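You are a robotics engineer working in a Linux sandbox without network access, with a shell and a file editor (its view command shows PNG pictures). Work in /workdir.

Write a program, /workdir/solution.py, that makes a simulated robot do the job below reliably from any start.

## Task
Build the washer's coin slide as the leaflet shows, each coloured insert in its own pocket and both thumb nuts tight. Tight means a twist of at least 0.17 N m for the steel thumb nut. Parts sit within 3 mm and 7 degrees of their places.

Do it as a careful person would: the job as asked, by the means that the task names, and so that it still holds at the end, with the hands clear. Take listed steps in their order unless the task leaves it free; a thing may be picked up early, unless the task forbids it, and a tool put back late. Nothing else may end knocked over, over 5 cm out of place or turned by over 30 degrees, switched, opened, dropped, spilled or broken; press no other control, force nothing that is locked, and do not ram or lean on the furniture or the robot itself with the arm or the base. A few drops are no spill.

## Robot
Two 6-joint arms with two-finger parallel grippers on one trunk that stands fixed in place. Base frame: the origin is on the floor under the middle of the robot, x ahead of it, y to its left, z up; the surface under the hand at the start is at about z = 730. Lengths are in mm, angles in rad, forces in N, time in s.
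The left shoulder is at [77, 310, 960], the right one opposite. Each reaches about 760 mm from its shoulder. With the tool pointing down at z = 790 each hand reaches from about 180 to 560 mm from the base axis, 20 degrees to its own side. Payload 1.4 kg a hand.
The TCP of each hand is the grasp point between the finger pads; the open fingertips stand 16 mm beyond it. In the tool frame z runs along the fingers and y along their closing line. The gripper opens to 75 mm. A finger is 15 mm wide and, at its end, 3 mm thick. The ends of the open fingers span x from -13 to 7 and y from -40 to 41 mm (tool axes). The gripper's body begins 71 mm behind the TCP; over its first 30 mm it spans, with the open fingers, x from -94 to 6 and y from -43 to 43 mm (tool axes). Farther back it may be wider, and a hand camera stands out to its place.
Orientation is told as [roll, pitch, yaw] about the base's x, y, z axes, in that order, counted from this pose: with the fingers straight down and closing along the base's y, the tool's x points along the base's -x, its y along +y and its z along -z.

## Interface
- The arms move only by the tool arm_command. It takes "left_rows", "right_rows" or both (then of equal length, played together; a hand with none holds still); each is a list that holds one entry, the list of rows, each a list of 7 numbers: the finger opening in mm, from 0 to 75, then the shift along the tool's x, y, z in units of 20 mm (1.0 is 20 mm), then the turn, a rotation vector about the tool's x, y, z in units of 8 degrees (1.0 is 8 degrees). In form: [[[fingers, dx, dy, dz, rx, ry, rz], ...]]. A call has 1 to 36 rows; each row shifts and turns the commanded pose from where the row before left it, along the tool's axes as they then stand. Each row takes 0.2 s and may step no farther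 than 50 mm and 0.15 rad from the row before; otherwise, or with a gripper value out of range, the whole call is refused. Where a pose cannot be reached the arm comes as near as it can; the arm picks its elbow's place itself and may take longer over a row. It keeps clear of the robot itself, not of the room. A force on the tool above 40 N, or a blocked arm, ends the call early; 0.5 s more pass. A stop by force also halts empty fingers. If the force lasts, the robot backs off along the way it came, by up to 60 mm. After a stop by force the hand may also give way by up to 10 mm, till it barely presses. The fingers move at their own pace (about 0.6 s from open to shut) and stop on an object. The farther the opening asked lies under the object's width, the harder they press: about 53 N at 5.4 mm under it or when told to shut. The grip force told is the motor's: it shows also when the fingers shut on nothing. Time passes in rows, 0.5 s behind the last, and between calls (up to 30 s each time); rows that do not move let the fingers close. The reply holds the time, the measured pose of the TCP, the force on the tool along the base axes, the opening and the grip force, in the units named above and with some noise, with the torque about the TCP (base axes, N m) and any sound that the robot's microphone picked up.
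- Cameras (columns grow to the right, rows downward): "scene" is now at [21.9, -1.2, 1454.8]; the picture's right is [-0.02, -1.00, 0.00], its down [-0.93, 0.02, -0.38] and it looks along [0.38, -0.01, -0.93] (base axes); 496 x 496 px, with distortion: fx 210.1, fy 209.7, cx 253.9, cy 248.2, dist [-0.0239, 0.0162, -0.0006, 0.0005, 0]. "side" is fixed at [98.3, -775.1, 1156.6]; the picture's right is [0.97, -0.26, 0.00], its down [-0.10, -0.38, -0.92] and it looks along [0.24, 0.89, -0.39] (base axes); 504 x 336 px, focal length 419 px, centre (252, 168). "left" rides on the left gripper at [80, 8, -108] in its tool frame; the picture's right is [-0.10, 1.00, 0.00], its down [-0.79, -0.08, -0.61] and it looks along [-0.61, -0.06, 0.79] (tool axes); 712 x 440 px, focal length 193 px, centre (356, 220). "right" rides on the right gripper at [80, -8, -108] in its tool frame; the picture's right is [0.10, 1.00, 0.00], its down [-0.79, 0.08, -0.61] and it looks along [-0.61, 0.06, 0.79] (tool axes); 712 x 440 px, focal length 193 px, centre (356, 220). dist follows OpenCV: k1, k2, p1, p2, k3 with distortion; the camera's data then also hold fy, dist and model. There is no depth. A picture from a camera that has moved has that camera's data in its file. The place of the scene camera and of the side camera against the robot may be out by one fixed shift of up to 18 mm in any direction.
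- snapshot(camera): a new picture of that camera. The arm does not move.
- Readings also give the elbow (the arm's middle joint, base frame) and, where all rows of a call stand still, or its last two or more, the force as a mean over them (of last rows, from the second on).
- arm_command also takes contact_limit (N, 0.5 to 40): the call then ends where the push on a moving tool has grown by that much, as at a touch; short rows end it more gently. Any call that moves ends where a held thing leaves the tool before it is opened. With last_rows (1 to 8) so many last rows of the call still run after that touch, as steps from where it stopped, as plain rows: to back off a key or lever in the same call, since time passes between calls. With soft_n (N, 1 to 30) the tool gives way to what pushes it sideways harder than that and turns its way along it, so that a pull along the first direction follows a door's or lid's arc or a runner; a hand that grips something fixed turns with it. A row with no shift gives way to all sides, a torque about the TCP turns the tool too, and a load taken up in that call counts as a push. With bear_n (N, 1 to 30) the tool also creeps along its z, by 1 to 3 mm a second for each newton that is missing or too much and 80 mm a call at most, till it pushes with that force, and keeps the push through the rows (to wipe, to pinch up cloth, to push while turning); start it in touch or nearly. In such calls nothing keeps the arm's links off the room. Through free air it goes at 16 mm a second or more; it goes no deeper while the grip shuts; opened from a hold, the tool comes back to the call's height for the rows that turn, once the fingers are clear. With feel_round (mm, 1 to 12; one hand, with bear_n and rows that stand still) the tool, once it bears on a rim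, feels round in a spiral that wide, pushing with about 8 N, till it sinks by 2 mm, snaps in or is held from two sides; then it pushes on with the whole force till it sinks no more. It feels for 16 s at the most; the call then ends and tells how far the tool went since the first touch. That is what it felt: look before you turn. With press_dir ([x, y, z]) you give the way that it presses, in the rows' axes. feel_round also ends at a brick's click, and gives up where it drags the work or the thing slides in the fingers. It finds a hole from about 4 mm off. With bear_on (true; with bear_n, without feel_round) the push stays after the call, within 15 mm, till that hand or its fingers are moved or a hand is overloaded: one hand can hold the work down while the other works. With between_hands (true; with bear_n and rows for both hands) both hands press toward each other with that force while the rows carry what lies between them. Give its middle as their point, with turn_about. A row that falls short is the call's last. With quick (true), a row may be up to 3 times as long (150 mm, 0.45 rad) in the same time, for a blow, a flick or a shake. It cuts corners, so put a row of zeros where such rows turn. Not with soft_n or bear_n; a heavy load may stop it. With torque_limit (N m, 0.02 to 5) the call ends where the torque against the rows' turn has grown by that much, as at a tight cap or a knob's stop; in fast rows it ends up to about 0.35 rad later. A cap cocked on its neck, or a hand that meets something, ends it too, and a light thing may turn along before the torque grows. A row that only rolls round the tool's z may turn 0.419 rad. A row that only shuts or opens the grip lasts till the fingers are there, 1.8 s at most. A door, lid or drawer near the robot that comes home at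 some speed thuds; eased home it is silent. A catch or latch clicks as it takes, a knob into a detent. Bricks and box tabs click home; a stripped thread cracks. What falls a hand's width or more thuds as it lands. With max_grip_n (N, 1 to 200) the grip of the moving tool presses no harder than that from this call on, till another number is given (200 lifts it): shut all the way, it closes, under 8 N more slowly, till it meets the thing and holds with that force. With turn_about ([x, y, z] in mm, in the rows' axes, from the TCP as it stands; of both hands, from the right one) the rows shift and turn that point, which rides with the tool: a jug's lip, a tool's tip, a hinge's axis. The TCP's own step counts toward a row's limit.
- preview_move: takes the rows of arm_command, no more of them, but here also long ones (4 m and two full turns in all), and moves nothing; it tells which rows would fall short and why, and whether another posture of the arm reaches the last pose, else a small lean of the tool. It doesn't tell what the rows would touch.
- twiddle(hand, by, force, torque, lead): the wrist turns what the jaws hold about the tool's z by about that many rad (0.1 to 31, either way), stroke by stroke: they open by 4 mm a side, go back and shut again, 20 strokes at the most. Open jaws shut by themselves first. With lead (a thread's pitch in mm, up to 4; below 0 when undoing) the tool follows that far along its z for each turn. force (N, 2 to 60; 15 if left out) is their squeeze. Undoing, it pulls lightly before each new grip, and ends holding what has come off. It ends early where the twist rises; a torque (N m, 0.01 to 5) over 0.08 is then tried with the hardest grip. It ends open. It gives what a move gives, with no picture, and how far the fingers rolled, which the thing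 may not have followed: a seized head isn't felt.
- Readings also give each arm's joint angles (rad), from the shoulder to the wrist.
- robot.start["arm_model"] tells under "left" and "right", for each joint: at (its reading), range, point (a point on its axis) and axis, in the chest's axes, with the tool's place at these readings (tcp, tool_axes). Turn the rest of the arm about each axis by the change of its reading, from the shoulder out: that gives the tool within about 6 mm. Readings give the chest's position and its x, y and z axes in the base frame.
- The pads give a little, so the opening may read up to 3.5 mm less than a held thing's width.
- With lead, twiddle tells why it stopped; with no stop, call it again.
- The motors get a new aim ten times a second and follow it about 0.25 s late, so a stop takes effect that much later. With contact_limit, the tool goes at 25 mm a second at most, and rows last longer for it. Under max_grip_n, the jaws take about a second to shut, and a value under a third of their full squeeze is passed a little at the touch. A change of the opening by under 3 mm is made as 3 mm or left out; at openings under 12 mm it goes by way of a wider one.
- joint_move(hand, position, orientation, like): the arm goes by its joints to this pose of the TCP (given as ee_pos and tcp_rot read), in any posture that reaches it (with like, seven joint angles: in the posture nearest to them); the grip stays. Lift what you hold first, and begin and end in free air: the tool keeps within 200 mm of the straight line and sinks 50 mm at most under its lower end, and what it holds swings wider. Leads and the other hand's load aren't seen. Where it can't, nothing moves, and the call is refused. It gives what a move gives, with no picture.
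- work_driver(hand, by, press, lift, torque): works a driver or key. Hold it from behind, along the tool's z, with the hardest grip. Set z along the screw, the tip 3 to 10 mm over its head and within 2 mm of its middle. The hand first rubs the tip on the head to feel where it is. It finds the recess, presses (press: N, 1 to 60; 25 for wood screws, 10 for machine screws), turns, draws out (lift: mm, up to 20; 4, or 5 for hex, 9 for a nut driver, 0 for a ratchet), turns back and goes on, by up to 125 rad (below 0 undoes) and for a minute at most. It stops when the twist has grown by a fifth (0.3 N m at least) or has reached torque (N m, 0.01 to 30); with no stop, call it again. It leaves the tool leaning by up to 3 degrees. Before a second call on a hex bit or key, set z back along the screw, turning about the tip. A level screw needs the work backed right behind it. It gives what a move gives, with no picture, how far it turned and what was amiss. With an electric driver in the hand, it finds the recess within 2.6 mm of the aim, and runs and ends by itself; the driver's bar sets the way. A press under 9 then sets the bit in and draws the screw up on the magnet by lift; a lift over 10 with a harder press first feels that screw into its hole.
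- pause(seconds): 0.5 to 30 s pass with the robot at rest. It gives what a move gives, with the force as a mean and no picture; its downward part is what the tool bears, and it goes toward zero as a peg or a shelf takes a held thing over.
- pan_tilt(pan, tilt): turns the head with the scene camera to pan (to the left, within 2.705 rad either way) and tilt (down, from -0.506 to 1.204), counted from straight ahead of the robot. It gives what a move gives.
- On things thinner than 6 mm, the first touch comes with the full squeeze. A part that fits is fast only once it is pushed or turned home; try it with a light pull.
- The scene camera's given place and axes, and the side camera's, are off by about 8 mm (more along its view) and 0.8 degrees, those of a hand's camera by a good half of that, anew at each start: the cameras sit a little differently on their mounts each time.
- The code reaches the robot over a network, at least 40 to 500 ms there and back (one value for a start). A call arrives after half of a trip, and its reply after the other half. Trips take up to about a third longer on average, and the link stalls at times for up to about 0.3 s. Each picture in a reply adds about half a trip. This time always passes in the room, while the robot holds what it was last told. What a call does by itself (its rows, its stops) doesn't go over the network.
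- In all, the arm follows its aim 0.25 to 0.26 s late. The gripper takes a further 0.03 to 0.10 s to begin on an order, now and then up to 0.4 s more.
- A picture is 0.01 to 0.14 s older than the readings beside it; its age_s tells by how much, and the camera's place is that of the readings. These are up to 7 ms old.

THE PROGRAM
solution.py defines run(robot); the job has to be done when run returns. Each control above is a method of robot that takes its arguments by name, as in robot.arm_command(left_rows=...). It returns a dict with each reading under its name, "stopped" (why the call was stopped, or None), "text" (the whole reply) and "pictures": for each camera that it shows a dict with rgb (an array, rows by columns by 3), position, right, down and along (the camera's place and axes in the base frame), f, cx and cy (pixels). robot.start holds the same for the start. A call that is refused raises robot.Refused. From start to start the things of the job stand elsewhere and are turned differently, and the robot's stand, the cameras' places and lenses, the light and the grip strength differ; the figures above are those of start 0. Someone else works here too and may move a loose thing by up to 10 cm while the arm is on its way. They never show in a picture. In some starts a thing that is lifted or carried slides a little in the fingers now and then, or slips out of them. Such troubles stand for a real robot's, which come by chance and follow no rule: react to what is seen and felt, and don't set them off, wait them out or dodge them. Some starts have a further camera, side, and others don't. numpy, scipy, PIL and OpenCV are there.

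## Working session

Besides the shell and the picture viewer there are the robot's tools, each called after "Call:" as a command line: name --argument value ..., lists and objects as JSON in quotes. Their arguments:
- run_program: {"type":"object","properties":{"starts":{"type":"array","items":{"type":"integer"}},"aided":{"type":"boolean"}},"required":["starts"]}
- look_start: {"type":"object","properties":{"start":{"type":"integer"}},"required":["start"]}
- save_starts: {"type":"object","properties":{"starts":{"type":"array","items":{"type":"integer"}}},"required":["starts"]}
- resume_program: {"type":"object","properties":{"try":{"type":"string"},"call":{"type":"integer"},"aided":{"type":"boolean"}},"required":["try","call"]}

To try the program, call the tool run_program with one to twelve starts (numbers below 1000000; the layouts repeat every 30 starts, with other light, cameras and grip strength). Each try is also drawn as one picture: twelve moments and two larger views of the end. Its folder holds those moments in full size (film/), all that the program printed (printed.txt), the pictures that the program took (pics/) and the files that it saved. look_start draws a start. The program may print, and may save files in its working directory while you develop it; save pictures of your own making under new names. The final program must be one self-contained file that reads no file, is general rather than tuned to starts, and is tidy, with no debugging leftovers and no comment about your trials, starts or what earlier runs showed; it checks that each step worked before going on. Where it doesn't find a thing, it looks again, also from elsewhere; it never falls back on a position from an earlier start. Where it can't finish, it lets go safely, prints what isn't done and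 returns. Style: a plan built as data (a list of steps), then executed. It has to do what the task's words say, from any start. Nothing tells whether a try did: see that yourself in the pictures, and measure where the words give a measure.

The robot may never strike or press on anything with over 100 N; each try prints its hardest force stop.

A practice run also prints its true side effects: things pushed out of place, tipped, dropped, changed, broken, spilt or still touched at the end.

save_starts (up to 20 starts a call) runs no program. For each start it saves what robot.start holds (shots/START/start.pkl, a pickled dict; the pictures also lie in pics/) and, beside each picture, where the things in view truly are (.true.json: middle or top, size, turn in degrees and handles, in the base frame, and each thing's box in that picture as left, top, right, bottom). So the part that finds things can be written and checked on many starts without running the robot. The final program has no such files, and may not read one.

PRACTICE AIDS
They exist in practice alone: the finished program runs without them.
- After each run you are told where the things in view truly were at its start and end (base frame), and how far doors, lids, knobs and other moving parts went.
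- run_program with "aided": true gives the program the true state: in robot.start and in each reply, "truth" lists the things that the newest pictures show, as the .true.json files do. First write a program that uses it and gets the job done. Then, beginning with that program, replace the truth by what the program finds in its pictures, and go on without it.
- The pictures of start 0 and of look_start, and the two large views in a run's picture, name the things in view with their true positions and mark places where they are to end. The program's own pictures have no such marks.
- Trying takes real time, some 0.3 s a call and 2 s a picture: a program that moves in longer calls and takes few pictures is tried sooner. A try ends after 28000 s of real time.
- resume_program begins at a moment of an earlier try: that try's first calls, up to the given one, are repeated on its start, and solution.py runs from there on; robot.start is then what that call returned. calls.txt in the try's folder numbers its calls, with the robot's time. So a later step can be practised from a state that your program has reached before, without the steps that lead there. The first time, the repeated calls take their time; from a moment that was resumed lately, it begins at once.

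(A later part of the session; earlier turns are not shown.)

```bash
cd /workdir && cat src/e_arm.py src/f_views.py; cat lib.py t57.py replay.py; grep -n "LEAFLET" src/c_models.py
```

```text
# ---------------------------------------------------------------- what the readings mean

LINK_WEIGHTS = np.array([11.8, 9.8, 4.4, 3.9, 7.4])
NO_LOAD = 0.0, np.zeros(3)


def weight_torques(hand, q, load):
    """The torques (N m) on the joints from the arm's own weight, and from a load (N, point on the tool)."""
    T, points, axes = chain(hand, q)
    centres = np.vstack([(points[1:4] + points[2:5]) / 2, apply(T, [[-44, 0, -146], [-40, 0, -90], load[1]])])
    levers = np.triu((np.cross(centres - points[:, None], -UP) * axes[:, None]).sum(2), -1) / 1000
    return levers[:, :5] @ LINK_WEIGHTS, levers[:, 5] * load[0]


class Calibration:
    """Where an arm's tool and camera truly are in the work frame, learnt from the camera's pictures.

    Its errors are: a twist of the arm's foot, a twist of the camera's mount, and for each joint
    an offset and a sag under torque. A stance is the joint angles and the torques on them."""

    SPREAD = np.r_[[20] * 3, [0.03] * 3, [4.5] * 3, [0.008] * 3, [0.05] * 6, [0.001, 0.002, 0.003, 0.01, 0.01, 0.01]]
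    SLOP = np.diag(np.r_[[0.35] * 3, [0.0012] * 3] ** 2)
    HEADING_SLOP = 0.0015
    FINGER_SLOP = np.diag(np.r_[[1.0] * 3, [0.003] * 3] ** 2)

    def __init__(self, hand, board, fingers=(np.zeros(6), np.zeros((6, 6)))):
        self.hand, self.board = hand, board
        self.sightings = {}
        self.fingers = fingers[0], np.linalg.solve(np.eye(6) + fingers[1] @ self.FINGER_SLOP, fingers[1])
        self.adopt(0 * self.SPREAD)
        self.solve()

    def adopt(self, errors):
        self.errors, self.offsets = errors, errors[12:18]
        self.foot = apply(inv(self.board), [60.0, 300.0 * SIDE[self.hand], 960.0])
        self.base, self.local = nudged(inv(self.board), errors[:6], self.foot), HOME
        self.mount = nudged(CAMERA_MOUNT[self.hand], errors[6:12], CAMERA_MOUNT[self.hand][:3, 3])

    def stance(self, q, load):
        return q, sum(weight_torques(self.hand, q, load))

    def tool(self, stance):
        return self.local @ self.base @ forward(self.hand, stance[0] + self.offsets + self.errors[18:] * stance[1])

    def camera(self, stance):
        """The camera's pose, and how it twists with each of the errors."""
        q, torques = stance
        T, points, axes = chain(self.hand, q + self.offsets + self.errors[18:] * torques)
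        T, points, axes = self.base @ T, apply(self.base, points), axes @ self.base[:3, :3].T
        camera = T @ self.mount
        foot = np.eye(6)
        foot[:3, 3:] = np.cross(np.eye(3), camera[:3, 3] - self.foot - self.errors[:3]).T
        joints = np.vstack([np.cross(axes, camera[:3, 3] - points).T, axes.T])
        return camera, np.hstack([foot, np.kron(np.eye(2), T[:3, :3]), joints, joints * torques])

    def expect(self, stance):
        """The camera's pose and its covariance."""
        camera, J = self.camera(stance)
        return camera, J @ self.covariance @ J.T + 2 * self.slop(J)

    def slop(self, J):
        return self.SLOP + np.outer(J[:, 12], J[:, 12]) * self.HEADING_SLOP ** 2

    def trust(self, picture):
        """For as long as the arm stays near, its tool is taken to be where this picture shows it."""
        self.local = picture.pose @ inv(self.camera(picture.stance)[0])

    def learn(self, picture, H, b):
        """Takes in where a picture shows the camera to be: H and b are the normal equations at that pose."""
        soften = np.linalg.inv(np.eye(6) + H @ self.slop(self.camera(picture.stance)[1]))
        self.sightings[picture.number] = picture.stance, picture.pose, soften @ H, soften @ b
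        self.solve()

    def solve(self):
        for _ in range(3):
            H = np.diag(self.SPREAD ** -2)
            b = -H @ self.errors
            H[6:12, 6:12] += self.fingers[1]
            b[6:12] += self.fingers[1] @ (self.fingers[0] - self.errors[6:12])
            for stance, seen, own_H, own_b in self.sightings.values():
                camera, J = self.camera(stance)
                miss = twist_between(camera, seen, seen[:3, 3])
                trust = 1 / (1 + miss @ own_H @ miss / 30) if len(self.sightings) > 4 and _ else 1
                H += trust * J.T @ own_H @ J
                b += trust * J.T @ (own_b - own_H @ miss)
            self.covariance = np.linalg.inv(H)
            self.adopt(self.errors + self.covariance @ b)

    def reach(self, poses):
        """Rough joint readings for tool poses, and the room that they leave to the joints' limits."""
        return inverse(self.hand, inv(self.local @ self.base) @ poses, self.offsets)

    def aim(self, T, load):
        q, torques = self.stance(self.reach(T)[0], load)
        return q - self.errors[18:] * torques


# ---------------------------------------------------------------- moving an arm
# Friction stops each joint short of its command, by a lag that grows with the torque that the joint bears.

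IDLE_LAGS = np.array([[-11, -8, -8, -12, -13, -13], [10, 4, 4, 13, 13, 12]]) / 1000
LOAD_LAGS = np.array([[0, -2.6, -2.2, -5.5, -18, 0], [0, 1.9, 1.6, 4.5, 16, 0]]) / 1000
PLAY = np.array([3.4, 1.5, 0.8, 1.0, 2.0, 1.3]) / 1000
STEP_NOISE = np.array([1.7, 3.0, 7.0, 3.5, 2.0, 2.0]) / 1000
STIFFNESS = np.array([80.0, 80.0, 80.0, 5.0, 5.0, 5.0])
LATE_ROWS = np.array([0.0, 0.0, 0.0, 1.1, 1.1, 1.1])
READING_WEIGHTS = np.r_[[0.15] * 3, [0.0007] * 3] ** -2
BODY_MARGIN = 11.0
JOINT_SETS = np.array(list(product((0, 1), repeat=6)))[1:]
TRACE = []


class Arm:
    """Moves one arm in the work frame."""

    def __init__(self, robot, hand):
        self.robot, self.hand = robot, hand
        self.model = Calibration(hand, pose([480, 0, BOARD_HEIGHT]))
        self.opening, self.load, self.held = FULL_OPENING, NO_LOAD, None
        self.wood, self.failures = np.zeros(3), []
        self.extra_lags, self.usual_fit = np.zeros((2, 6)), 0.6
        self.command, self.q = None, np.full(6, 9.0)
        self.read(robot.start)

    def read(self, reply):
        self.reply, self.width = reply, reply[self.hand + "_gripper_width"]
        q = np.array(reply[self.hand + "_joint angles"])[[0, 1, 3, 4, 5, 6]]
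        turn = Rotation.from_euler("xyz", reply[self.hand + "_tcp_rot"]).as_matrix() @ TOOL_DOWN
        self.refine(q, pose(reply[self.hand + "_ee_pos"], turn))

    def refine(self, q, told):
        """Works out the joint angles from their readings, a reading of the tool's pose and the motors' play."""
        J = jacobian(self.hand, q)
        miss, weighted = twist_between(told, forward(self.hand, q), told[:3, 3]), J.T * READING_WEIGHTS
        self.reading = q + np.linalg.solve(weighted @ J + READING_WEIGHTS[-1] * np.eye(6), weighted @ miss)
        lean = np.zeros(6)
        if self.command is not None:
            back, forth = self.lags(q)
            lean = np.clip((2 * (self.command - self.reading) - back - forth) / (forth - back), -1.2, 1.2)
            lean[0] = math.tanh(3 * lean[0])
        heading, self.q = self.q[0], self.reading - PLAY * lean
        if abs(self.reading[0] - heading) < PLAY[0] + 0.0004:
            self.q[0] = heading

    def lags(self, q):
        """The lag of each joint, going backward and forward."""
        own, borne = weight_torques(self.hand, q, self.load)
        return IDLE_LAGS + LOAD_LAGS * np.abs(own + borne) - borne / STIFFNESS + self.extra_lags

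    def stance(self):
        return self.model.stance(self.q, self.load)

    def tool(self):
        return self.model.tool(self.stance())

    def recommand(self):
        """Gives the arm a fresh command where it stands, so that the command is known again."""
        self.extra_lags -= self.extra_lags.mean(0)
        self.command = self.allowed(self.q + self.lags(self.q).mean(0))
        T = forward(self.hand, self.command)
        angles = Rotation.from_matrix(T[:3, :3] @ TOOL_DOWN).as_euler("xyz")
        try:
            self.read(self.robot.joint_move(hand=self.hand, position=T[:3, 3].tolist(), orientation=angles.tolist(),
                                            like=np.insert(self.command, 2, 0).tolist()))
        except self.robot.Refused:
            self.command = self.reading

    def allowed(self, q):
        """A command near q that the robot will follow: within the joints' limits and clear of its own body."""
        T, opening = forward(self.hand, q), max(self.opening, self.width)
        if meets_body(self.hand, T[None], opening, BODY_MARGIN)[0]:
            ways_out = np.array([pose(size * way) @ T for size in range(2, 42, 2) for way in (np.eye(3)[0], UP)])
            q = inverse(self.hand, ways_out[meets_body(self.hand, ways_out, opening, BODY_MARGIN).argmin()])[0]
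        return np.clip(q, JOINT_LOW + 0.005, JOINT_HIGH - 0.005)

    def span(self, a, b):
        """The length of a step between joint angles, in rows of the greatest size."""
        speed = jacobian(self.hand, (a + b) / 2) @ (b - a)
        return max(np.linalg.norm(speed[:3]) / 48, np.linalg.norm(speed[3:]) / 0.143, np.abs(b - a).max() / 0.25)

    def send(self, commands, grip=None, **options):
        """Plays a list of joint commands, after a change of grip if one is given; tells whether all of them ran."""
        rows, last = [], self.command
        if grip is not None:
            rows, self.opening = [[grip] + [0] * 6], grip
        for q in map(self.allowed, commands):
            poses = forward(self.hand, np.linspace(last, q, int(self.span(last, q)) + 2))
            for step in (inv(a) @ b for a, b in zip(poses, poses[1:])):
                rows.append(np.r_[self.opening, step[:3, 3] / 20, rotvec(step[:3, :3]) / (8 * DEG)].round(6).tolist())
            last = q
        self.command = last
        for first in range(0, len(rows), 36):
            reply = self.robot.arm_command(**{self.hand + "_rows": [rows[first:first + 36]]}, **options)
            if reply["stopped"] or any("out of reach" in key for key in reply):
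                self.command = None
                break
        width = self.width
        self.read(reply)
        if self.held and self.width < width - 2:
            raise Mishap("the %s slipped" % self.held.kind.name)
        return self.command is not None

    def follow(self, way, pace, rest=2, **options):
        """Leads the joints along a way, by about pace mm a row; joints that stay are left slack."""
        if self.command is None:
            self.recommand()
        way = np.vstack([self.q, way])
        lengths = np.cumsum([0] + [48 * self.span(a, b) + 1e-6 for a, b in zip(way, way[1:])])
        count = int(lengths[-1] / pace) + 2
        count += 2 * (pace > 12)
        speeds = np.minimum(np.minimum(np.arange(count) + 1, (np.arange(count)[::-1] + 1) ** 2 * min(1, 9 / pace)), 2.4)
        path = np.array([np.interp(np.cumsum(speeds) / speeds.sum() * lengths[-1], lengths, x) for x in way.T]).T
        commands, sense, reached = [], np.zeros(6), self.q
        for q, step in zip(path, np.diff(np.vstack([self.q, path]), axis=0)):
            moving = np.abs(q - reached) > 0.0006
            sense, reached = np.where(moving, np.sign(q - reached), sense), np.where(moving, q, reached)
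            back, forth = self.lags(q)
            held = q + (back + forth) / 2 + sense * (forth - back) / 2
            commands.append(held + LATE_ROWS * step)
        return self.send(commands + [held] * rest, **options)

    def learn_lags(self, start, end):
        """Takes in how far the joints stopped from the end of a gentle move in free air."""
        asked = np.sign(end - start) * (np.abs(end - start) > 0.001)
        surprise = np.clip(end - self.q, -0.012, 0.012) * (asked != 0)
        surprise = np.where(np.abs(self.q - start) > 0.0012, surprise, surprise + 0.002 * asked)
        self.extra_lags += surprise * (0.35 + 0.15 * asked * [[-1], [1]])

    def line(self, goal, pace=8.0, free=True):
        """Moves the tool straight to a pose."""
        start, q = self.tool(), self.q
        twist = twist_between(goal, start, start[:3, 3])
        way = [self.model.aim(nudged(start, s * twist, start[:3, 3]), self.load) for s in np.arange(1, 7) / 6]
        done = self.follow(way, pace)
        if done and free:
            self.learn_lags(q, way[-1])
        return done

    def miss(self, goal, point):
        """The twist from the tool to the goal, about a point given in the tool's axes."""
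        T = self.tool()
        return twist_between(goal, T, apply(T, point))

    def nudge(self, goal, point, tolerances, free=True, pace=3.5):
        """A short, fine move of a point on the tool, made with those joints that add the least noise."""
        T, start = self.tool(), self.q
        J = np.kron(np.eye(2), self.model.base[:3, :3]) @ jacobian(self.hand, self.q + self.model.offsets)
        J[:3] += np.cross(J[3:].T, T[:3, :3] @ point).T
        J, miss = J / tolerances[:, None], self.miss(goal, point) / tolerances
        A = J * JOINT_SETS[:, None]
        steps = np.linalg.solve(A.swapaxes(1, 2) @ A + 30 * np.eye(6), (miss @ A)[..., None])[..., 0]
        costs = ((steps @ J.T - miss) ** 2).sum(1) + 0.7 * ((A * STEP_NOISE) ** 2).sum((1, 2))
        end = start + steps[costs.argmin()]
        done = self.follow([end], pace, 3)
        if done and free:
            self.learn_lags(start, end)
        return done

    def settle(self, goal, point, tolerances, tries=6):
        """Nudges till the point is within the tolerances (x, y, z and three turns) of its place."""
        for left in range(tries, -1, -1):
            TRACE.append(self.miss(goal, point))
            if np.abs(self.miss(goal, point) / tolerances).max() < 1:
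                return True
            if not left or not self.nudge(goal, point, tolerances):
                return False

    def travel(self, goal, terrain, clearance=15.0):
        """Goes to a tool pose by the joints, rising over whatever is in the way."""
        self.model.local = HOME
        start, end = self.model.reach(np.array([self.tool(), goal]))[0]
        way = np.linspace(start, end, int(2.5 * self.span(start, end)) + 3)
        poses = self.model.base @ forward(self.hand, way + self.model.offsets)
        needed = poses[:, 2, 3] + terrain.depth(poses, self.points(), 2) + clearance
        level = np.linspace(poses[0, 2, 3], poses[-1, 2, 3], len(poses))
        needed = np.max([np.pad(needed, 2, "edge")[k:k + len(poses)] for k in range(5)] + [level], 0)
        poses[:, 2, 3] = np.minimum(np.maximum.accumulate(needed), np.maximum.accumulate(needed[::-1])[::-1])
        return self.follow([self.model.aim(T, self.load) for T in list(poses) + [goal]], 36.0)

    def swing(self, goal, centre, angle, pace, **options):
        """Turns the tool about an upright axis, by about the angle, so that it ends at the goal."""
        start = nudged(goal, np.r_[0, 0, 0, -angle * UP], centre)
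        offset = twist_between(self.tool(), start, centre)
        way = [nudged(nudged(start, (1 - s) * offset, centre), np.r_[0, 0, 0, s * angle * UP], centre)
               for s in np.linspace(0, 1, int(abs(angle) / 0.1) + 2)[1:]]
        return self.follow([self.model.aim(T, self.load) for T in way], pace, **options)

    def snapshot(self):
        """A picture of the hand's camera, posed as the readings suggest."""
        picture = Picture(self.robot.snapshot(camera=self.hand)["pictures"][self.hand])
        self.refine(self.reading, picture.told @ inv(CAMERA_MOUNT[self.hand]))
        picture.hand, picture.stance, picture.opening = self.hand, self.stance(), round(self.width)
        picture.wood = self.wood
        return picture

    def grip(self, opening, **options):
        self.opening = opening
        self.read(self.robot.arm_command(**{self.hand + "_rows": [[[opening] + [0] * 6] * 2]}, **options))

    def carried(self):
        """The pose of the held part in the tool's axes."""
        return self.model.mount @ self.held.in_view

    def points(self):
        """Points over the gripper and what it holds, to be kept clear of things."""
        points = gripper_points(round(self.width if self.held else max(self.opening, self.width)), self.hand)
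        if self.held:
            load = apply(self.carried(), self.held.kind.points)
            points = np.vstack([points, np.c_[load, np.zeros(len(load))]])
        return points


# ---------------------------------------------------------------- choosing where to look from

def sight_lines(cameras, points, sample, terrain, near=170):
    """Direction from each camera to each point, and how sharply it shows there (0 where it is hidden)."""
    rays = (points - cameras[:, None, :3, 3]).astype(np.float32)
    local = rays @ cameras[:, :3, :3].astype(np.float32)
    distance = np.linalg.norm(rays, axis=2)
    visible = sample.shows(sample.pixels(local)) & (local[..., 2] > 0.5 * distance)
    directions = rays / distance[..., None]
    for back in (22, 32, 45, 65):
        passing = points.astype(np.float32) - back * directions
        visible &= terrain.heights[cells(passing)] < passing[..., 2]
    return directions, visible * np.minimum(-1.6 * directions[..., 2], 1) / np.maximum(distance / near, 1) ** 3


def choose_views(arm, terrain, points, pictures, count, lowest):
    """Tool poses whose pictures add most to what the given ones show of the points.

    With no list of pictures, each view is to show all the points, well within its frame."""
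    foot, poses = arm.model.foot, []
    low, high = points[:, :2].min(0) - [160, 110], points[:, :2].max(0) + [20, 110]
    turns = np.array([tool_turn(yaw, tilt) for yaw, tilt in product((-1.4, -0.7, 0, 0.7, 1.4), (-0.3, 0.05, 0.4, 0.7))])
    for x, y, z in product(np.arange(low[0], high[0], 40), np.arange(low[1], high[1], 40), (lowest, lowest + 45)):
        poses.append(np.tile(pose([x, y, z]), (len(turns), 1, 1)))
        poses[-1][:, :3, :3] = rz(math.atan2(y - foot[1], x - foot[0])) @ turns
    poses = np.concatenate(poses)
    q, room = arm.model.reach(poses)
    good = (room > 0.12) & (q[:, 0] < 1.0) & (q[:, 2] < 2.65)
    good[good] = terrain.depth(poses[good], gripper_points(FULL_OPENING, arm.hand), 2) < -0.4 * lowest
    poses, q = poses[good], q[good]
    if not len(poses):
        return []
    sample = Picture(arm.robot.start["pictures"][arm.hand])
    sample.mask([(gripper_shape(FULL_OPENING), inv(arm.model.mount))], 40 if pictures is None else 16)
    near = min(170, lowest + 65)
    directions, sharpness = sight_lines(poses @ arm.model.mount, points, sample, terrain, near)
    known = np.tile(0.03 * np.eye(3), (len(points), 1, 1))

    def take_in(d, s):
        known[:] += s[:, None, None] * (np.eye(3) - d[:, :, None] * d[:, None, :])

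    for picture in pictures or []:
        take_in(*(x[0] for x in sight_lines(picture.pose[None], points, picture, terrain, near)))
    chosen = []
    for _ in range(count):
        doubt = np.linalg.inv(known).astype(np.float32)
        along = (directions.swapaxes(0, 1) @ doubt * directions.swapaxes(0, 1)).sum(2).T
        gain = np.log1p(sharpness * (np.trace(doubt, axis1=1, axis2=2) - along)).sum(1)
        novelty = np.min([np.linalg.norm(q - q[k], axis=1) for k in chosen] + [np.full(len(q), 1.5)], 0)
        chosen.append((gain * (novelty + (0.3 if pictures is None else 3))).argmax())
        if pictures is not None:
            take_in(directions[chosen[-1]], sharpness[chosen[-1]])
    ordered, last = [], arm.q
    while chosen:
        ordered.append(chosen.pop(np.abs(q[chosen] - last).max(1).argmin()))
        last = q[ordered[-1]]
    return list(poses[ordered])
import glob,pickle,json,time,sys,os
for f in sorted(glob.glob('/workdir/src/[a-w]_*.py')): exec(compile(open(f).read(),f,'exec'))
from vtools import lab,grid,panel
np.set_printoptions(precision=2,suppress=True,linewidth=200)
def truth0(s): return json.load(open(glob.glob(f'/workdir/shots/{s}/pics/*scene*.true.json')[0]))['things']
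def true_fixture(th):
    p=[t for t in th if t['name']=='price plate'][0];R=rz((p['yaw']+90)*DEG)
    return pose(np.r_[p['centre'][:2],740]-R@[*HOLDER,0],R)
def zoomed(pic,bodies,p,size,n=400,gain=1.,cols=((255,0,255),(0,255,0),(255,255,0),(0,0,255))):
    T=pic.pose;d=np.array(p,float)-T[:3,3];D=np.linalg.norm(d);d/=D;r=unit(np.cross(d,[0,0,1.]));dn=np.cross(d,r)
    g=(np.arange(n)-n/2+.5)/n*size;X=T[:3,3]+D*d+g[None,:,None]*r+g[:,None,None]*dn
    im=np.ascontiguousarray(np.clip(pick(pic.rgb,pic.project(X),cv2.INTER_CUBIC)[...,::-1]*gain,0,255).astype('u1'))
    for k,(s,F) in enumerate(bodies):
        Y=apply(F,Outline(pic,s,F,[b for j,b in enumerate(bodies) if j!=k]).rows[:,:3])-T[:3,3]
        for a,b in np.c_[Y@r,Y@dn]/np.maximum(Y@d,1)[:,None]*D/size*n+n/2-.5:
            if 0<a<n and 0<b<n: cv2.circle(im,(int(a*8),int(b*8)),8,cols[k%len(cols)],-1,cv2.LINE_AA,3)
    return im
def whole(pic,bodies,s=1.):
    im=np.ascontiguousarray(pic.rgb[...,::-1]).copy();im[pic.free==0]=im[pic.free==0]//2+60;im=cv2.resize(im,None,fx=s,fy=s,interpolation=cv2.INTER_CUBIC)
    for sh,F in bodies:
        for a,b in (pic.project(apply(F,Outline(pic,sh,F).rows[:,:3]))+.5)*s-.5: cv2.circle(im,(int(a*8),int(b*8)),4,(255,0,255),-1,cv2.LINE_AA,3)
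    return im
def load_pics(d):
    out={}
    for h,v in d['pics'].items():
        out[h]=[]
        for x in v: p=Picture.__new__(Picture);p.__dict__.update(x);p.thin_edges=None;out[h].append(p)
    return out
def load_bench(run):
    d=pickle.load(open(f'/workdir/runs/{run}/log.pkl','rb'));b=Bench.__new__(Bench);b.parts=[];b.obstacles=UNEXPLORED;b.active=None;b.pictures=[];b.arms=[]
    for x in d['pics']: p=Picture.__new__(Picture);p.__dict__.update(x);b.pictures.append(p)
    for x in d['models']:
        m=Calibration.__new__(Calibration);m.__dict__.update(x);a=Arm.__new__(Arm);a.model=m;a.hand=m.hand;a.load=NO_LOAD;a.held=None;a.failures=[];a.usual_fit=.6;m.local=HOME;a.q=np.array([.3,0,1.7,1.2,1.5,0]);b.arms.append(a)
    return b
def prep(b):
    for k,p in enumerate(b.pictures):
        p.wood=np.zeros(3);p.__dict__.pop('tints',None);p.number=getattr(p,'number',k)
    pts=spots(BOARD,12,0);pts=pts[~inside(pts,PLINTH,-10)]
    for a in b.arms:
        P=[p for p in b.pictures if p.hand==a.hand]
        if isinstance(a.model.sightings,list):
            old=a.model.sightings;a.model.sightings={p.number:x for p in P for x in old if x[0] is p.stance}
        w=np.median(np.vstack([p.tints(p.project(pts)[p.shows(p.project(pts))]) for p in P]),0)
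        for p in P: p.wood=w
        a.wood=w
    return b
KINDS={'coin carrier':CARRIER,'guide roller':ROLLER,'return spring':SPRING,'ratchet bar':RATCHET,'yellow coin insert':YELLOW,'black blank insert':BLACK,'blue coin insert':BLUE,'green coin insert':GREEN,'chute cover':COVER,'price plate':PLATE}
def true_parts(s):
    th=truth0(s);B=true_fixture(th)
    return [(KINDS[t['name']],apply(inv(B),t['centre']),t['yaw']*DEG-math.atan2(B[1,0],B[0,0]),t['tilt']) for t in th]
def grid(ims,n,f):
    h=max(i.shape[0] for i in ims);w=max(i.shape[1] for i in ims);g=np.zeros((h*((len(ims)+n-1)//n),w*min(n,len(ims)),3),'u1')
    for k,i in enumerate(ims): g[k//n*h:k//n*h+i.shape[0],k%n*w:k%n*w+i.shape[1]]=i
    cv2.imwrite(f,g)
def ready(run):
    """bench with second-pass poses, leaflet; cached"""
    b=prep(load_bench(run));f=f'/workdir/runs/{run}/ready.pkl'
    if os.path.exists(f):
        d=pickle.load(open(f,'rb'))
        for p,T in zip(b.pictures,d['poses']): p.pose=T
        for a,m in zip(b.arms,d['models']): a.model.__dict__.update(m)
    else:
        for a in b.arms:
            for p in b.pictures:
                if p.hand==a.hand: b.localise(a,p)
        d=dict(poses=[p.pose for p in b.pictures],L=locate_leaflet(b.pictures),models=[a.model.__dict__ for a in b.arms]);pickle.dump(d,open(f,'wb'))
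    for p in b.pictures: p.__dict__.pop('hues',None)
    b.obstacles=[(LEAFLET,d['L'])];b.printed=[raised(rectangle(*l[:4]),l[4]) for l in LABELS]+[apply(d['L'],LEAFLET.solids[0][1]),apply(inv(b.arms[0].model.board),DECK.solids[0][1]),raised(rectangle(-600,TABLE[0],-900,900),TABLE_Z)];b.L=d['L'];b.base=pose(sum(a.model.errors[:3] for a in b.arms)*[1/3,1/2,0])@inv(b.arms[0].model.board);b.plan=PLAN;b.phantoms=[]
    return b
RUNS=sorted([os.path.basename(r) for r in glob.glob('/workdir/runs/014_*')+glob.glob('/workdir/runs/017_*')+glob.glob('/workdir/runs/018_*')+glob.glob('/workdir/runs/019_*')],key=lambda r:int(r.split('start')[1]))
def pmap(f,xs):
    from multiprocessing import Pool
    cv2.setNumThreads(1)
    with Pool(2) as P: return P.map(f,xs,1)
BYNAME={k.name:k for k in list(KINDS.values())+[NUT]}
def with_found(run):
    b=ready(run);b.parts=[Part(BYNAME[n],T,None,f) for n,T,f,_ in pickle.load(open(f'/workdir/runs/{run}/found.pkl','rb'))['parts']];return b
def runof(s): return [r for r in RUNS if r.endswith('start%d'%s)][-1]
RUNS=[r for r in RUNS if r[:3] in('014','017')]
def load_log(run):
    d=pickle.load(open(f'/workdir/runs/{run}/log.pkl','rb'));P={}
    for n,x in d['pics'].items():
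        p=Picture.__new__(Picture);p.__dict__.update(x);p.rgb=cv2.imdecode(x['rgb'],-1);p.free=cv2.imdecode(x['free'],-1);P[n]=p
    d['P']=P;return d
WANT=[COVER,CARRIER,PLATE,BLUE,GREEN,SPRING,SPRING,YELLOW,YELLOW,RATCHET,BLACK,BLACK]+[ROLLER]*4+[NUT,NUT]
def synthetic(s):
    """bench from truth with ideal arms"""
    B=true_fixture(truth0(s));b=Bench.__new__(Bench);b.parts=[];b.active=None;b.pictures=[];b.arms=[];b.base=inv(B);b.plan=PLAN;b.phantoms=[]
    b.obstacles=[(LEAFLET,pose([170,0,0]))]
    for h in SIDE:
        a=Arm.__new__(Arm);a.model=Calibration(h,B);a.hand=h;a.load=NO_LOAD;a.held=None;a.failures=[];a.q=np.array([.3,0,1.7,1.2,1.5,0]);b.arms.append(a)
    for k,c,yaw,tl in true_parts(s):
        R=UPRIGHT if tl<45 else ON_HEAD if tl>135 else ON_SIDE if k.is_round else ON_FACE
        if k is SPRING: R=ON_SIDE
        T=pose(c,rz(yaw)@R)@pose(-k.middle);T[2,3]-=clearances(k,T,BARE.supports).min()
        b.parts.append(Part(k,T,None,.5))
    return b
from replay import *
b=cached('023_start31');L=ready(runof(1)).L;ims=[]
for p in b.pictures[::2]:
    im=p.rgb[...,::-1].copy()
    for T,c in ((L,(0,255,0)),(b.L,(0,0,255))):
        pts=np.linspace(LEAFLET_OUTLINE,np.roll(LEAFLET_OUTLINE,-1,0),40).reshape(-1,3)
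        for x,y in p.project(apply(T,pts)):
            if abs(x)<2000 and abs(y)<2000: cv2.circle(im,(int(x),int(y)),2,c,-1)
    ims.append(cv2.resize(im,None,fx=.65,fy=.65,interpolation=cv2.INTER_AREA))
grid(ims,3,'v/a.png')
from lib import *
def raw(run):
    out=[]
    for f in sorted(glob.glob(f'runs/{run}/pics/*.png'),key=lambda f:int(os.path.basename(f).split('_')[0])):
        n,c=os.path.basename(f)[:-4].split('_');out.append((int(n),c,f))
    return out
def data(f):
    d=json.load(open(f[:-4]+'.json'));d['rgb']=cv2.imread(f)[...,::-1];return d
def handpic(b,c,f):
    p=Picture(data(f));a=b.arms[c=='right'];q=inverse(c,p.told@inv(CAMERA_MOUNT[c]))[0]
    p.hand,p.stance,p.opening,p.wood=c,a.model.stance(q,NO_LOAD),75,a.wood;return p
def bench(run):
    R=raw(run);b=Bench.__new__(Bench);b.plan=PLAN;b.parts,b.phantoms,b.pictures,b.obstacles,b.printed,b.arms=[],[],[],UNEXPLORED,[],[]
    for h in SIDE:
        a=Arm.__new__(Arm);a.hand=h;a.load=NO_LOAD;a.held=None;a.failures=[];a.usual_fit=.6;a.wood=np.zeros(3);b.arms.append(a)
    sc=[f for n,c,f in R if c=='scene'][-1];it=iter([x for x in R if x[0]>0 and x[1] in SIDE])
    class Rb:
        start={'pictures':{'scene':data(sc)}}
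        def snapshot(s,camera): return s.start
    b.robot=Rb();b.park=lambda a:None;b.tour=lambda a,v:[handpic(b,*next(it)[1:]) for _ in v]
    g=Bench.explore.__globals__;old=g['choose_views'];g['choose_views']=lambda a,t,p,k,count,l:[0]*count
    b.discover=lambda *a:None
    b.explore();g['choose_views']=old;del b.discover,b.park,b.tour,b.robot;return b
if __name__=='__main__':
    b=bench(sys.argv[1]);print([round(p.fit,2) for p in b.pictures],b.obstacles[0][1][:3,3])
    b.discover(SCATTER,b.pictures,[(PLATE,np.r_[HOLDER,21])]);print([k.name for k in b.missing()]);terr=b.terrain();ims=[]
    for k,c,yaw,tl in true_parts(int(sys.argv[1].split('start')[1])%30):
        ps=[p for p in b.parts if p.kind is k and np.linalg.norm(p.middle()-c)<8]
        if not ps or ps[0].fit<.3:
            t=b.terrain(*ps);P=best_pictures(b.pictures,c,t,6);p=Closeup(k,P,c,16,b.bodies(*ps),t,[]).search()
            pl=Clues(b.pictures,SCATTER,b.bodies(*ps),b.printed,t).places(k,t);d=np.linalg.norm((pl-c)[:,:2],axis=1)
            print(k.name,c,'found',[q.fit for q in ps],'aimed',p.fit,p.edge_fit,p.tint,[(int(k),round(d[k])) for k in np.flatnonzero(d<28)][:3])
            ims+=[zoomed(q,[p.body()],c,70,200) for q in (P*6)[:6]]
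    grid(ims,6,'v/a.png')
def cached(run):
    f=f'runs/{run}/bench.pkl'
    if not os.path.exists(f):
        b=bench(run)
        for p in b.pictures: p.__dict__.pop('hues',None)
        b.plan=None;b.L=b.obstacles[0][1];b.obstacles=None;pickle.dump(b,open(f,'wb'))
    b=pickle.load(open(f,'rb'));b.plan=PLAN;b.obstacles=[(LEAFLET,b.L)];return b
166:LEAFLET_OUTLINE = np.array([[0, -210, 0], [0, 210, 0], [148.5, 210, 257], [148.5, -210, 257]])
167:LEAFLET = Shape(50.0).solid(raised(rectangle(-9, 170, -213, 213), TABLE_Z), raised(rectangle(148, 170, -213, 213), 262), ())
```

```bash
cd /workdir && cat src/b_shape.py src/c_models.py
```

```text
# ---------------------------------------------------------------- shapes and their edges

FACES = 12


def rectangle(x0, x1, y0, y1):
    return np.array([[x0, y0], [x1, y0], [x1, y1], [x0, y1]], float)


def circle(x, y, radius, count):
    a = (np.arange(count) + 0.5) * 2 * math.pi / count
    return np.c_[x + radius * np.cos(a), y + radius * np.sin(a)]


def raised(outline, z):
    return np.c_[outline, np.full(len(outline), z)]


class Shape:
    """A rigid thing made of convex solids, with points sampled along the edges that a camera sees.

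    A row of edges holds: point, tangent, length of edge per point, sharpness, two face normals.
    An edge with no sharpness stands for a texture, which has a direction but no exact place."""

    def __init__(self, spacing):
        self.spacing = spacing
        self.solids = []
        self.edges = np.zeros((0, 14))
        self.posts = np.zeros((0, 6))

    def steps(self, length, least=1):
        count = max(least, int(length / self.spacing + 0.77))
        return (np.arange(count)[:, None] + 0.5) / count

    def line(self, a, b, normal, other, sharpness=1.0):
        length = np.linalg.norm(b - a)
        t = self.steps(length)
        rest = np.r_[(b - a) / length, length / len(t), sharpness, normal, other]
        self.edges = np.vstack([self.edges, np.c_[a + t * (b - a), np.tile(rest, (len(t), 1))]])

    def solid(self, low, high, edges=("low", "high", "side")):
        """The convex solid between two outlines."""
        corners, count = np.vstack([low, high]), len(low)
        middle = corners.mean(0)
        cap = np.cross(low[1] - low[0], low[2] - low[1])
        normals = unit(np.vstack([np.cross(np.roll(low, -1, 0) - low, high - low), cap, cap]))
        points = np.vstack([low, low[0], high[0]])
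        normals *= np.sign(((points - middle) * normals).sum(1))[:, None]
        planes = np.c_[normals, -(normals * points).sum(1)]
        self.solids.append((planes, corners, middle, np.linalg.norm(corners - middle, axis=1).max()))
        for i, j in zip(range(count), np.roll(range(count), -1)):
            if "low" in edges:
                self.line(low[i], low[j], normals[i], normals[count])
            if "high" in edges:
                self.line(high[i], high[j], normals[i], normals[count + 1])
            if "side" in edges:
                self.line(low[j], high[j], normals[i], normals[j])
        return self

    def box(self, x0, x1, y0, y1, z0, z1, chamfer=0.0, **options):
        """A box, whose foot may be chamfered."""
        outline, c = rectangle(x0, x1, y0, y1), chamfer
        if c:
            self.solid(raised(rectangle(x0 + c, x1 - c, y0 + c, y1 - c), z0), raised(outline, z0 + c),
                       ("low", "side"))
        return self.solid(raised(outline, z0 + c), raised(outline, z1), **options)

    def rim(self, x0, x1, y0, y1, z):
        """The outline of a pocket or a label in a level face."""
        points = raised(rectangle(x0, x1, y0, y1), z)
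        for a, b in zip(points, np.roll(points, -1, 0)):
            self.line(a, b, UP, UP)
        return self

    def ring(self, x, y, radius, z, facing=1.0, outer=False):
        count = len(self.steps(2 * math.pi * radius, 12))
        out, normal = raised(circle(0, 0, 1, count), 0), np.tile(facing * UP, (count, 1))
        sizes = np.tile([2 * math.pi * radius / count, 1], (count, 1))
        rows = np.c_[[x, y, z] + radius * out, np.cross(UP, out), sizes, normal, out if outer else normal]
        self.edges = np.vstack([self.edges, rows])
        return self

    def post(self, x, y, radius, z0, z1):
        """An upright cylinder."""
        outline = circle(x, y, radius, FACES)
        self.solid(raised(outline, z0), raised(outline, z1), ())
        t = self.steps(z1 - z0).ravel()
        rows = [[x, y, z0 + s * (z1 - z0), radius, side, (z1 - z0) / len(t)] for s in t for side in (-1, 1)]
        self.posts = np.vstack([self.posts, rows])
        return self.ring(x, y, radius, z0, -1, outer=True).ring(x, y, radius, z1, 1, outer=True)

    def skin(self):
        """Points along the edges of all the solids, and across their undersides."""
        points = []
        for _, corners, _, _ in self.solids:
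            low, high = np.split(corners, 2)
            for a, b in zip(np.vstack([low, high, low, low[:2]]),
                            np.vstack([np.roll(low, 1, 0), np.roll(high, 1, 0), high, low[len(low) // 2:][:2]])):
                points.append(np.linspace(a, b, int(np.linalg.norm(b - a) / (1.3 * self.spacing)) + 2))
        return np.unique(np.vstack(points).round(2), axis=0)

    def seen_from(self, eye):
        """Point, tangent and length of each bit of edge that the shape shows to the eye."""
        e, p = self.edges, self.posts
        to_eye = unit(eye - e[:, :3])
        e = e[np.maximum((to_eye * e[:, 8:11]).sum(1), (to_eye * e[:, 11:14]).sum(1)) > 0.05]
        away = eye[:2] - p[:, :2]
        ratio = np.minimum(p[:, 3] / (np.hypot(*away.T) + 1e-9), 1)
        a = np.arctan2(away[:, 1], away[:, 0]) + p[:, 4] * np.arccos(ratio)
        flanks = np.c_[p[:, :3] + p[:, 3:4] * np.c_[np.cos(a), np.sin(a), 0 * a],
                       np.tile(UP, (len(p), 1)), p[:, 5], np.ones(len(p))][ratio < 0.8]
        rows = np.vstack([e[:, :8], flanks])
        return rows[~self.hides(rows[:, :3], eye, -0.25)]

    def hides(self, points, eye, grow):
        """Which of the points lie behind or inside the shape, seen from the eye."""
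        hidden = np.zeros(len(points), bool)
        rays = points - eye
        lengths = (rays * rays).sum(1) + 1e-9
        for planes, _, middle, reach in self.solids:
            offset = middle - eye
            along = rays @ offset
            share = np.clip(along / lengths, 0, 1)
            gap = offset @ offset - share * (2 * along - share * lengths)
            near = np.flatnonzero(gap < (reach + 2 * max(grow, 0)) ** 2)
            if len(near):
                a = points[near] @ planes[:, :3].T + planes[:, 3] - grow
                b = planes[:, :3] @ eye + planes[:, 3] - grow
                t = a / np.where(a == b, 1e-9, a - b)
                enter = np.where(a > 0, np.where(b < 0, t, 2), 0).max(1)
                leave = np.where((a <= 0) & (b > 0), t, 1).min(1)
                hidden[near[enter < leave]] = True
        return hidden

    def holds(self, points, grow):
        """Which of the points (..., 3) lie inside the shape."""
        held = np.zeros(points.shape[:-1], bool)
        for planes, corners, _, _ in self.solids:
            near = points[..., 0] < corners[:, 0].max() + abs(grow)
            held[near] |= (points[near] @ planes[:, :3].T + planes[:, 3]).max(-1) < grow
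        return held


# ---------------------------------------------------------------- the work place
# The work frame has its origin on the board, midway between the two studs; x points away from the robot.

BOARD_HEIGHT = 740.0
TABLE_Z, FLOOR_Z = -10.0, 20.0
BOARD = (-230.0, 110.0, -355.0, 305.0)
TABLE = (-257.0, 460.0, -620.0, 580.0)
PLINTH = (-62.0, 62.0, -139.0, 109.0)
HOUSING = (-49.0, 49.0, -126.0, 100.6)
PINS = [(38.6, 30.0), (38.6, -30.0), (-38.6, 30.0), (-38.6, -30.0)]
STUDS = [(40.0, 0.0), (-40.0, 0.0)]
PILLAR_TOP, STUD_TOP = 46.2, 63.5
HOLDER = (-121.8, -290.3)
LABELS = [(-225.1, -211.0, -85.2, 35.0, 0.0), (-60.3, -51.0, -50.2, 20.1, 7.9)]


def fixture_shape():
    """The board with its wooden rests, and the housing on its green plinth."""
    shape = Shape(6.0).box(*BOARD, TABLE_Z, 0).rim(*LABELS[0])
    shape.spacing = 3.5
    for y in (-210.2, -290.2):
        shape.box(-69.6, 49.8, y - 18.8, y + 18.8, 0, 7.8)
        for x in (-60, -10, 40):
            shape.rim(x - 4.8, x + 4.8, y - 13.8, y + 13.8, 7.8)
    x, y = HOLDER
    for side in (-1, 1):
        shape.box(*sorted((x + side * 3.1, x + side * 9.1)), y - 28.1, y + 28.1, 0, 11.6)
        shape.box(x - 3.1, x + 3.1, *sorted((y + side * 22.1, y + side * 28.1)), 0, 11.6, edges=("high",))
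    for x0, x1, y in ((-195, -105, 141.8), (-195, -105, 239.8), (-200, -133.2, 33.0), (-200, -133.2, -107.1)):
        shape.box(x0, x1, y - 3.8, y + 3.8, 0, 7.6)
    shape.box(*PLINTH, 0, 7.9).rim(*LABELS[1]).box(*HOUSING, 7.9, FLOOR_Z)
    shape.box(-49, 49, 92.4, 100.6, FLOOR_Z, 46.0).box(-6.2, 6.2, 21.7, 33.3, FLOOR_Z, 28.8)
    for side in (-1, 1):
        shape.box(*sorted((side * 30.4, side * 36.6)), -126.0, -51.4, FLOOR_Z, 29.0)
    shape.spacing = 2.5
    for x, y in PINS:
        shape.post(x, y, 2.9, FLOOR_Z, 45.0)
    for x, y in STUDS:
        shape.post(x, y, 6.85, FLOOR_Z, PILLAR_TOP).post(x, y, 2.9, PILLAR_TOP, STUD_TOP)
    for x, y in product((-29.1, -9.2, 9.2, 29.1), (52.0, 86.1)):
        shape.box(x - 1.3, x + 1.3, y - 3, y + 3, FLOOR_Z, 27.0)
    for x, y in product((-44.0, -24.0), (143.0, 177.0, 228.0, 262.0)):
        shape.box(x - 1.3, x + 1.3, y - 3, y + 3, 0, 7.3)
    return shape


FIXTURE = fixture_shape()

# ---------------------------------------------------------------- the gripper

# Along a finger: z, x of its back edge, x of its front face, thickness.
FINGER = np.array([[16, -5.0, 5.9, 2.7], [12, -9.2, 5.8, 3.5], [4, -16.3, 6.0, 4.9], [-6, -23.7, 5.5, 7.0],
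                   [-18, -36.0, 6.2, 10.2], [-32, -57.0, 6.2, 16.2], [-44, -77.0, 6.0, 21.7],
                   [-54, -92.0, 7.0, 24.2], [-71, -94.0, 7.0, 25.0]])
FULL_OPENING = 75.0
CAMERA_MOUNT = {"left": pose([80.92, 8.28, -107.58], rot([-0.4969, -0.5476, 1.6012])),
                "right": pose([79.86, -7.46, -107.56], rot([-0.5341, -0.4838, 1.4144]))}


def finger_section(row, side, opening):
    z, back, front, thickness = row
    return raised(rectangle(back, front, side * opening / 2, side * (opening / 2 + thickness)), z)


@lru_cache(maxsize=None)
def gripper_shape(opening):
    """What the gripper hides from its camera, with the outline of its fingers as edges."""
    shape = Shape(2.0).box(-94, 10, -48, 48, -101, -60, edges=()).box(-84, -4, -38, 38, -220, -101, edges=())
    for side in (-1, 1):
        sections = [finger_section(row, side, opening) for row in FINGER]
        for low, high in zip(sections, sections[1:]):
            shape.solid(low, high, ())
        outline = [s[2] for s in sections[6::-1]] + [sections[0][1]]
        outline += [s[0] for s in sections[:5]] if opening > 40 else []
        for a, b in zip(outline, outline[1:]):
            shape.line(a, b, unit([1, 0, -1]), unit([1, 0, -1]))
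    return shape


@lru_cache(maxsize=None)
def gripper_points(opening, hand=None):
    """Points over the gripper, and over a hand's camera: x, y, z and the level of the terrain that each has to clear."""
    points = []
    for z in (16, 12, 8, 3, -3, -10, -19, -30, -42, -54, -68):
        back, front, thickness = (np.interp(-z, -FINGER[:, 0], FINGER[:, k]) for k in (1, 2, 3))
        level = 0 if z > -15 else 1
        across = np.linspace(back - 1, front + 0.5, 2 + int((front - back) / (7 + 8 * level)))
        for x, y, side in product(across, (0.8, thickness), (-1, 1)):
            points.append([x, side * (opening / 2 + y), z, level])
    points += [[x, y, z, 2] for x, y, z in product((-94, -69, -44, -19, 6), (-43, -15, 15, 43), (-71, -101))]
    points += [[x, y, z, 2] for (x, y), z in product(circle(-44, 0, 36, 8), (-130, -165, -200))]
    if hand:
        box = apply(CAMERA_MOUNT[hand], list(product((-11, 0, 11), (-11, 0, 11), (-5, -16, -27))))
        points += [[*point, 1] for point in np.vstack([box, np.linspace([-10, 0, -115], box[-2], 8)])]
    return np.array(points)


# ---------------------------------------------------------------- heights, for keeping clear of things

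GROUND_CORNER, GROUND_CELLS = np.array([-720.0, -800.0]), (1200, 1600)
SIDE_MARGINS, HEIGHT_MARGINS = (1, 4, 10), np.array([0.8, 3.0, 6.0])


def cells(points):
    i = np.clip((points[..., 0] - GROUND_CORNER[0]).astype(np.int32), 0, GROUND_CELLS[0] - 1)
    return i, np.clip((points[..., 1] - GROUND_CORNER[1]).astype(np.int32), 0, GROUND_CELLS[1] - 1)


def stamp(heights, shape, T):
    """Raises a map of heights (1 mm cells) to the top of the shape."""
    for planes, corners, _, _ in shape.solids:
        corners, planes = apply(T, corners), planes @ inv(T)
        (i0, j0), (i1, j1) = cells(corners.min(0) - 1), cells(corners.max(0) + 2)
        x = (np.arange(i0, i1) + GROUND_CORNER[0] + 0.5)[:, None].astype(np.float32)
        y = (np.arange(j0, j1) + GROUND_CORNER[1] + 0.5)[None, :].astype(np.float32)
        top, bottom = np.full((i1 - i0, j1 - j0), corners[:, 2].max(), np.float32), corners[:, 2].min()
        for a, b, c, d in planes:
            level = -(a * x + b * y + d - 0.3 * math.hypot(a, b)) / (c if abs(c) > 1e-4 else 1e-4)
            top, bottom = (top, np.maximum(bottom, level)) if c <= -1e-4 else (np.minimum(top, level), bottom)
        patch = heights[i0:i1, j0:j1]
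        np.maximum(patch, np.where(top >= bottom, top, TABLE_Z), out=patch, casting="unsafe")
    return heights


def height_map(bodies, start=None):
    heights = np.full(GROUND_CELLS, TABLE_Z, np.float32) if start is None else start.copy()
    for shape, T in bodies:
        stamp(heights, shape, T)
    return heights


class Terrain:
    """A map of heights: as it is, a little shrunk, and widened by a few margins."""

    def __init__(self, heights):
        self.heights, self.supports = heights, cv2.erode(heights, np.ones((3, 3), np.uint8))
        self.levels = np.stack([cv2.dilate(heights, cv2.getStructuringElement(cv2.MORPH_ELLIPSE, (2 * m + 1,) * 2))
                                for m in SIDE_MARGINS])

    def depth(self, poses, points, wider=0):
        """How far the points, carried by each of the poses, would have to rise to be clear."""
        poses, own = poses.astype(np.float32), points[:, 3].astype(int)
        placed = points[:, :3].astype(np.float32) @ poses[..., :3, :3].swapaxes(-1, -2) + poses[..., None, :3, 3]
        i, j = cells(placed)
        return (self.levels[np.minimum(own + wider, 2), i, j] + HEIGHT_MARGINS[own] - placed[..., 2]).max(-1)


def deck_shape():
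    """The robot's own deck, mast and shoulders, in the base frame."""
    shape = Shape(50.0).box(-160, 155, -445, 445, 790, 851, edges=()).box(-160, 60, -70, 70, 700, 1400, edges=())
    for y in (-300, 300):
        shape.box(-20, 95, y - 60, y + 60, 851, 940, edges=()).box(-20, 118, y - 65, y + 65, 940, 1000, edges=())
    return shape


def meets_body(hand, tools, opening, margin):
    """Which of the tool poses, given in the base frame, bring the gripper within a margin of the robot's body."""
    points, met = gripper_points(round(opening), hand)[:, :3], tools[:, 0, 3] < 330
    met[met] = DECK.holds(points @ tools[met, :3, :3].swapaxes(1, 2) + tools[met, None, :3, 3], margin).any(-1)
    return met


DECK = deck_shape()
LEAFLET_OUTLINE = np.array([[0, -210, 0], [0, 210, 0], [148.5, 210, 257], [148.5, -210, 257]])
LEAFLET = Shape(50.0).solid(raised(rectangle(-9, 170, -213, 213), TABLE_Z), raised(rectangle(148, 170, -213, 213), 262), ())
```

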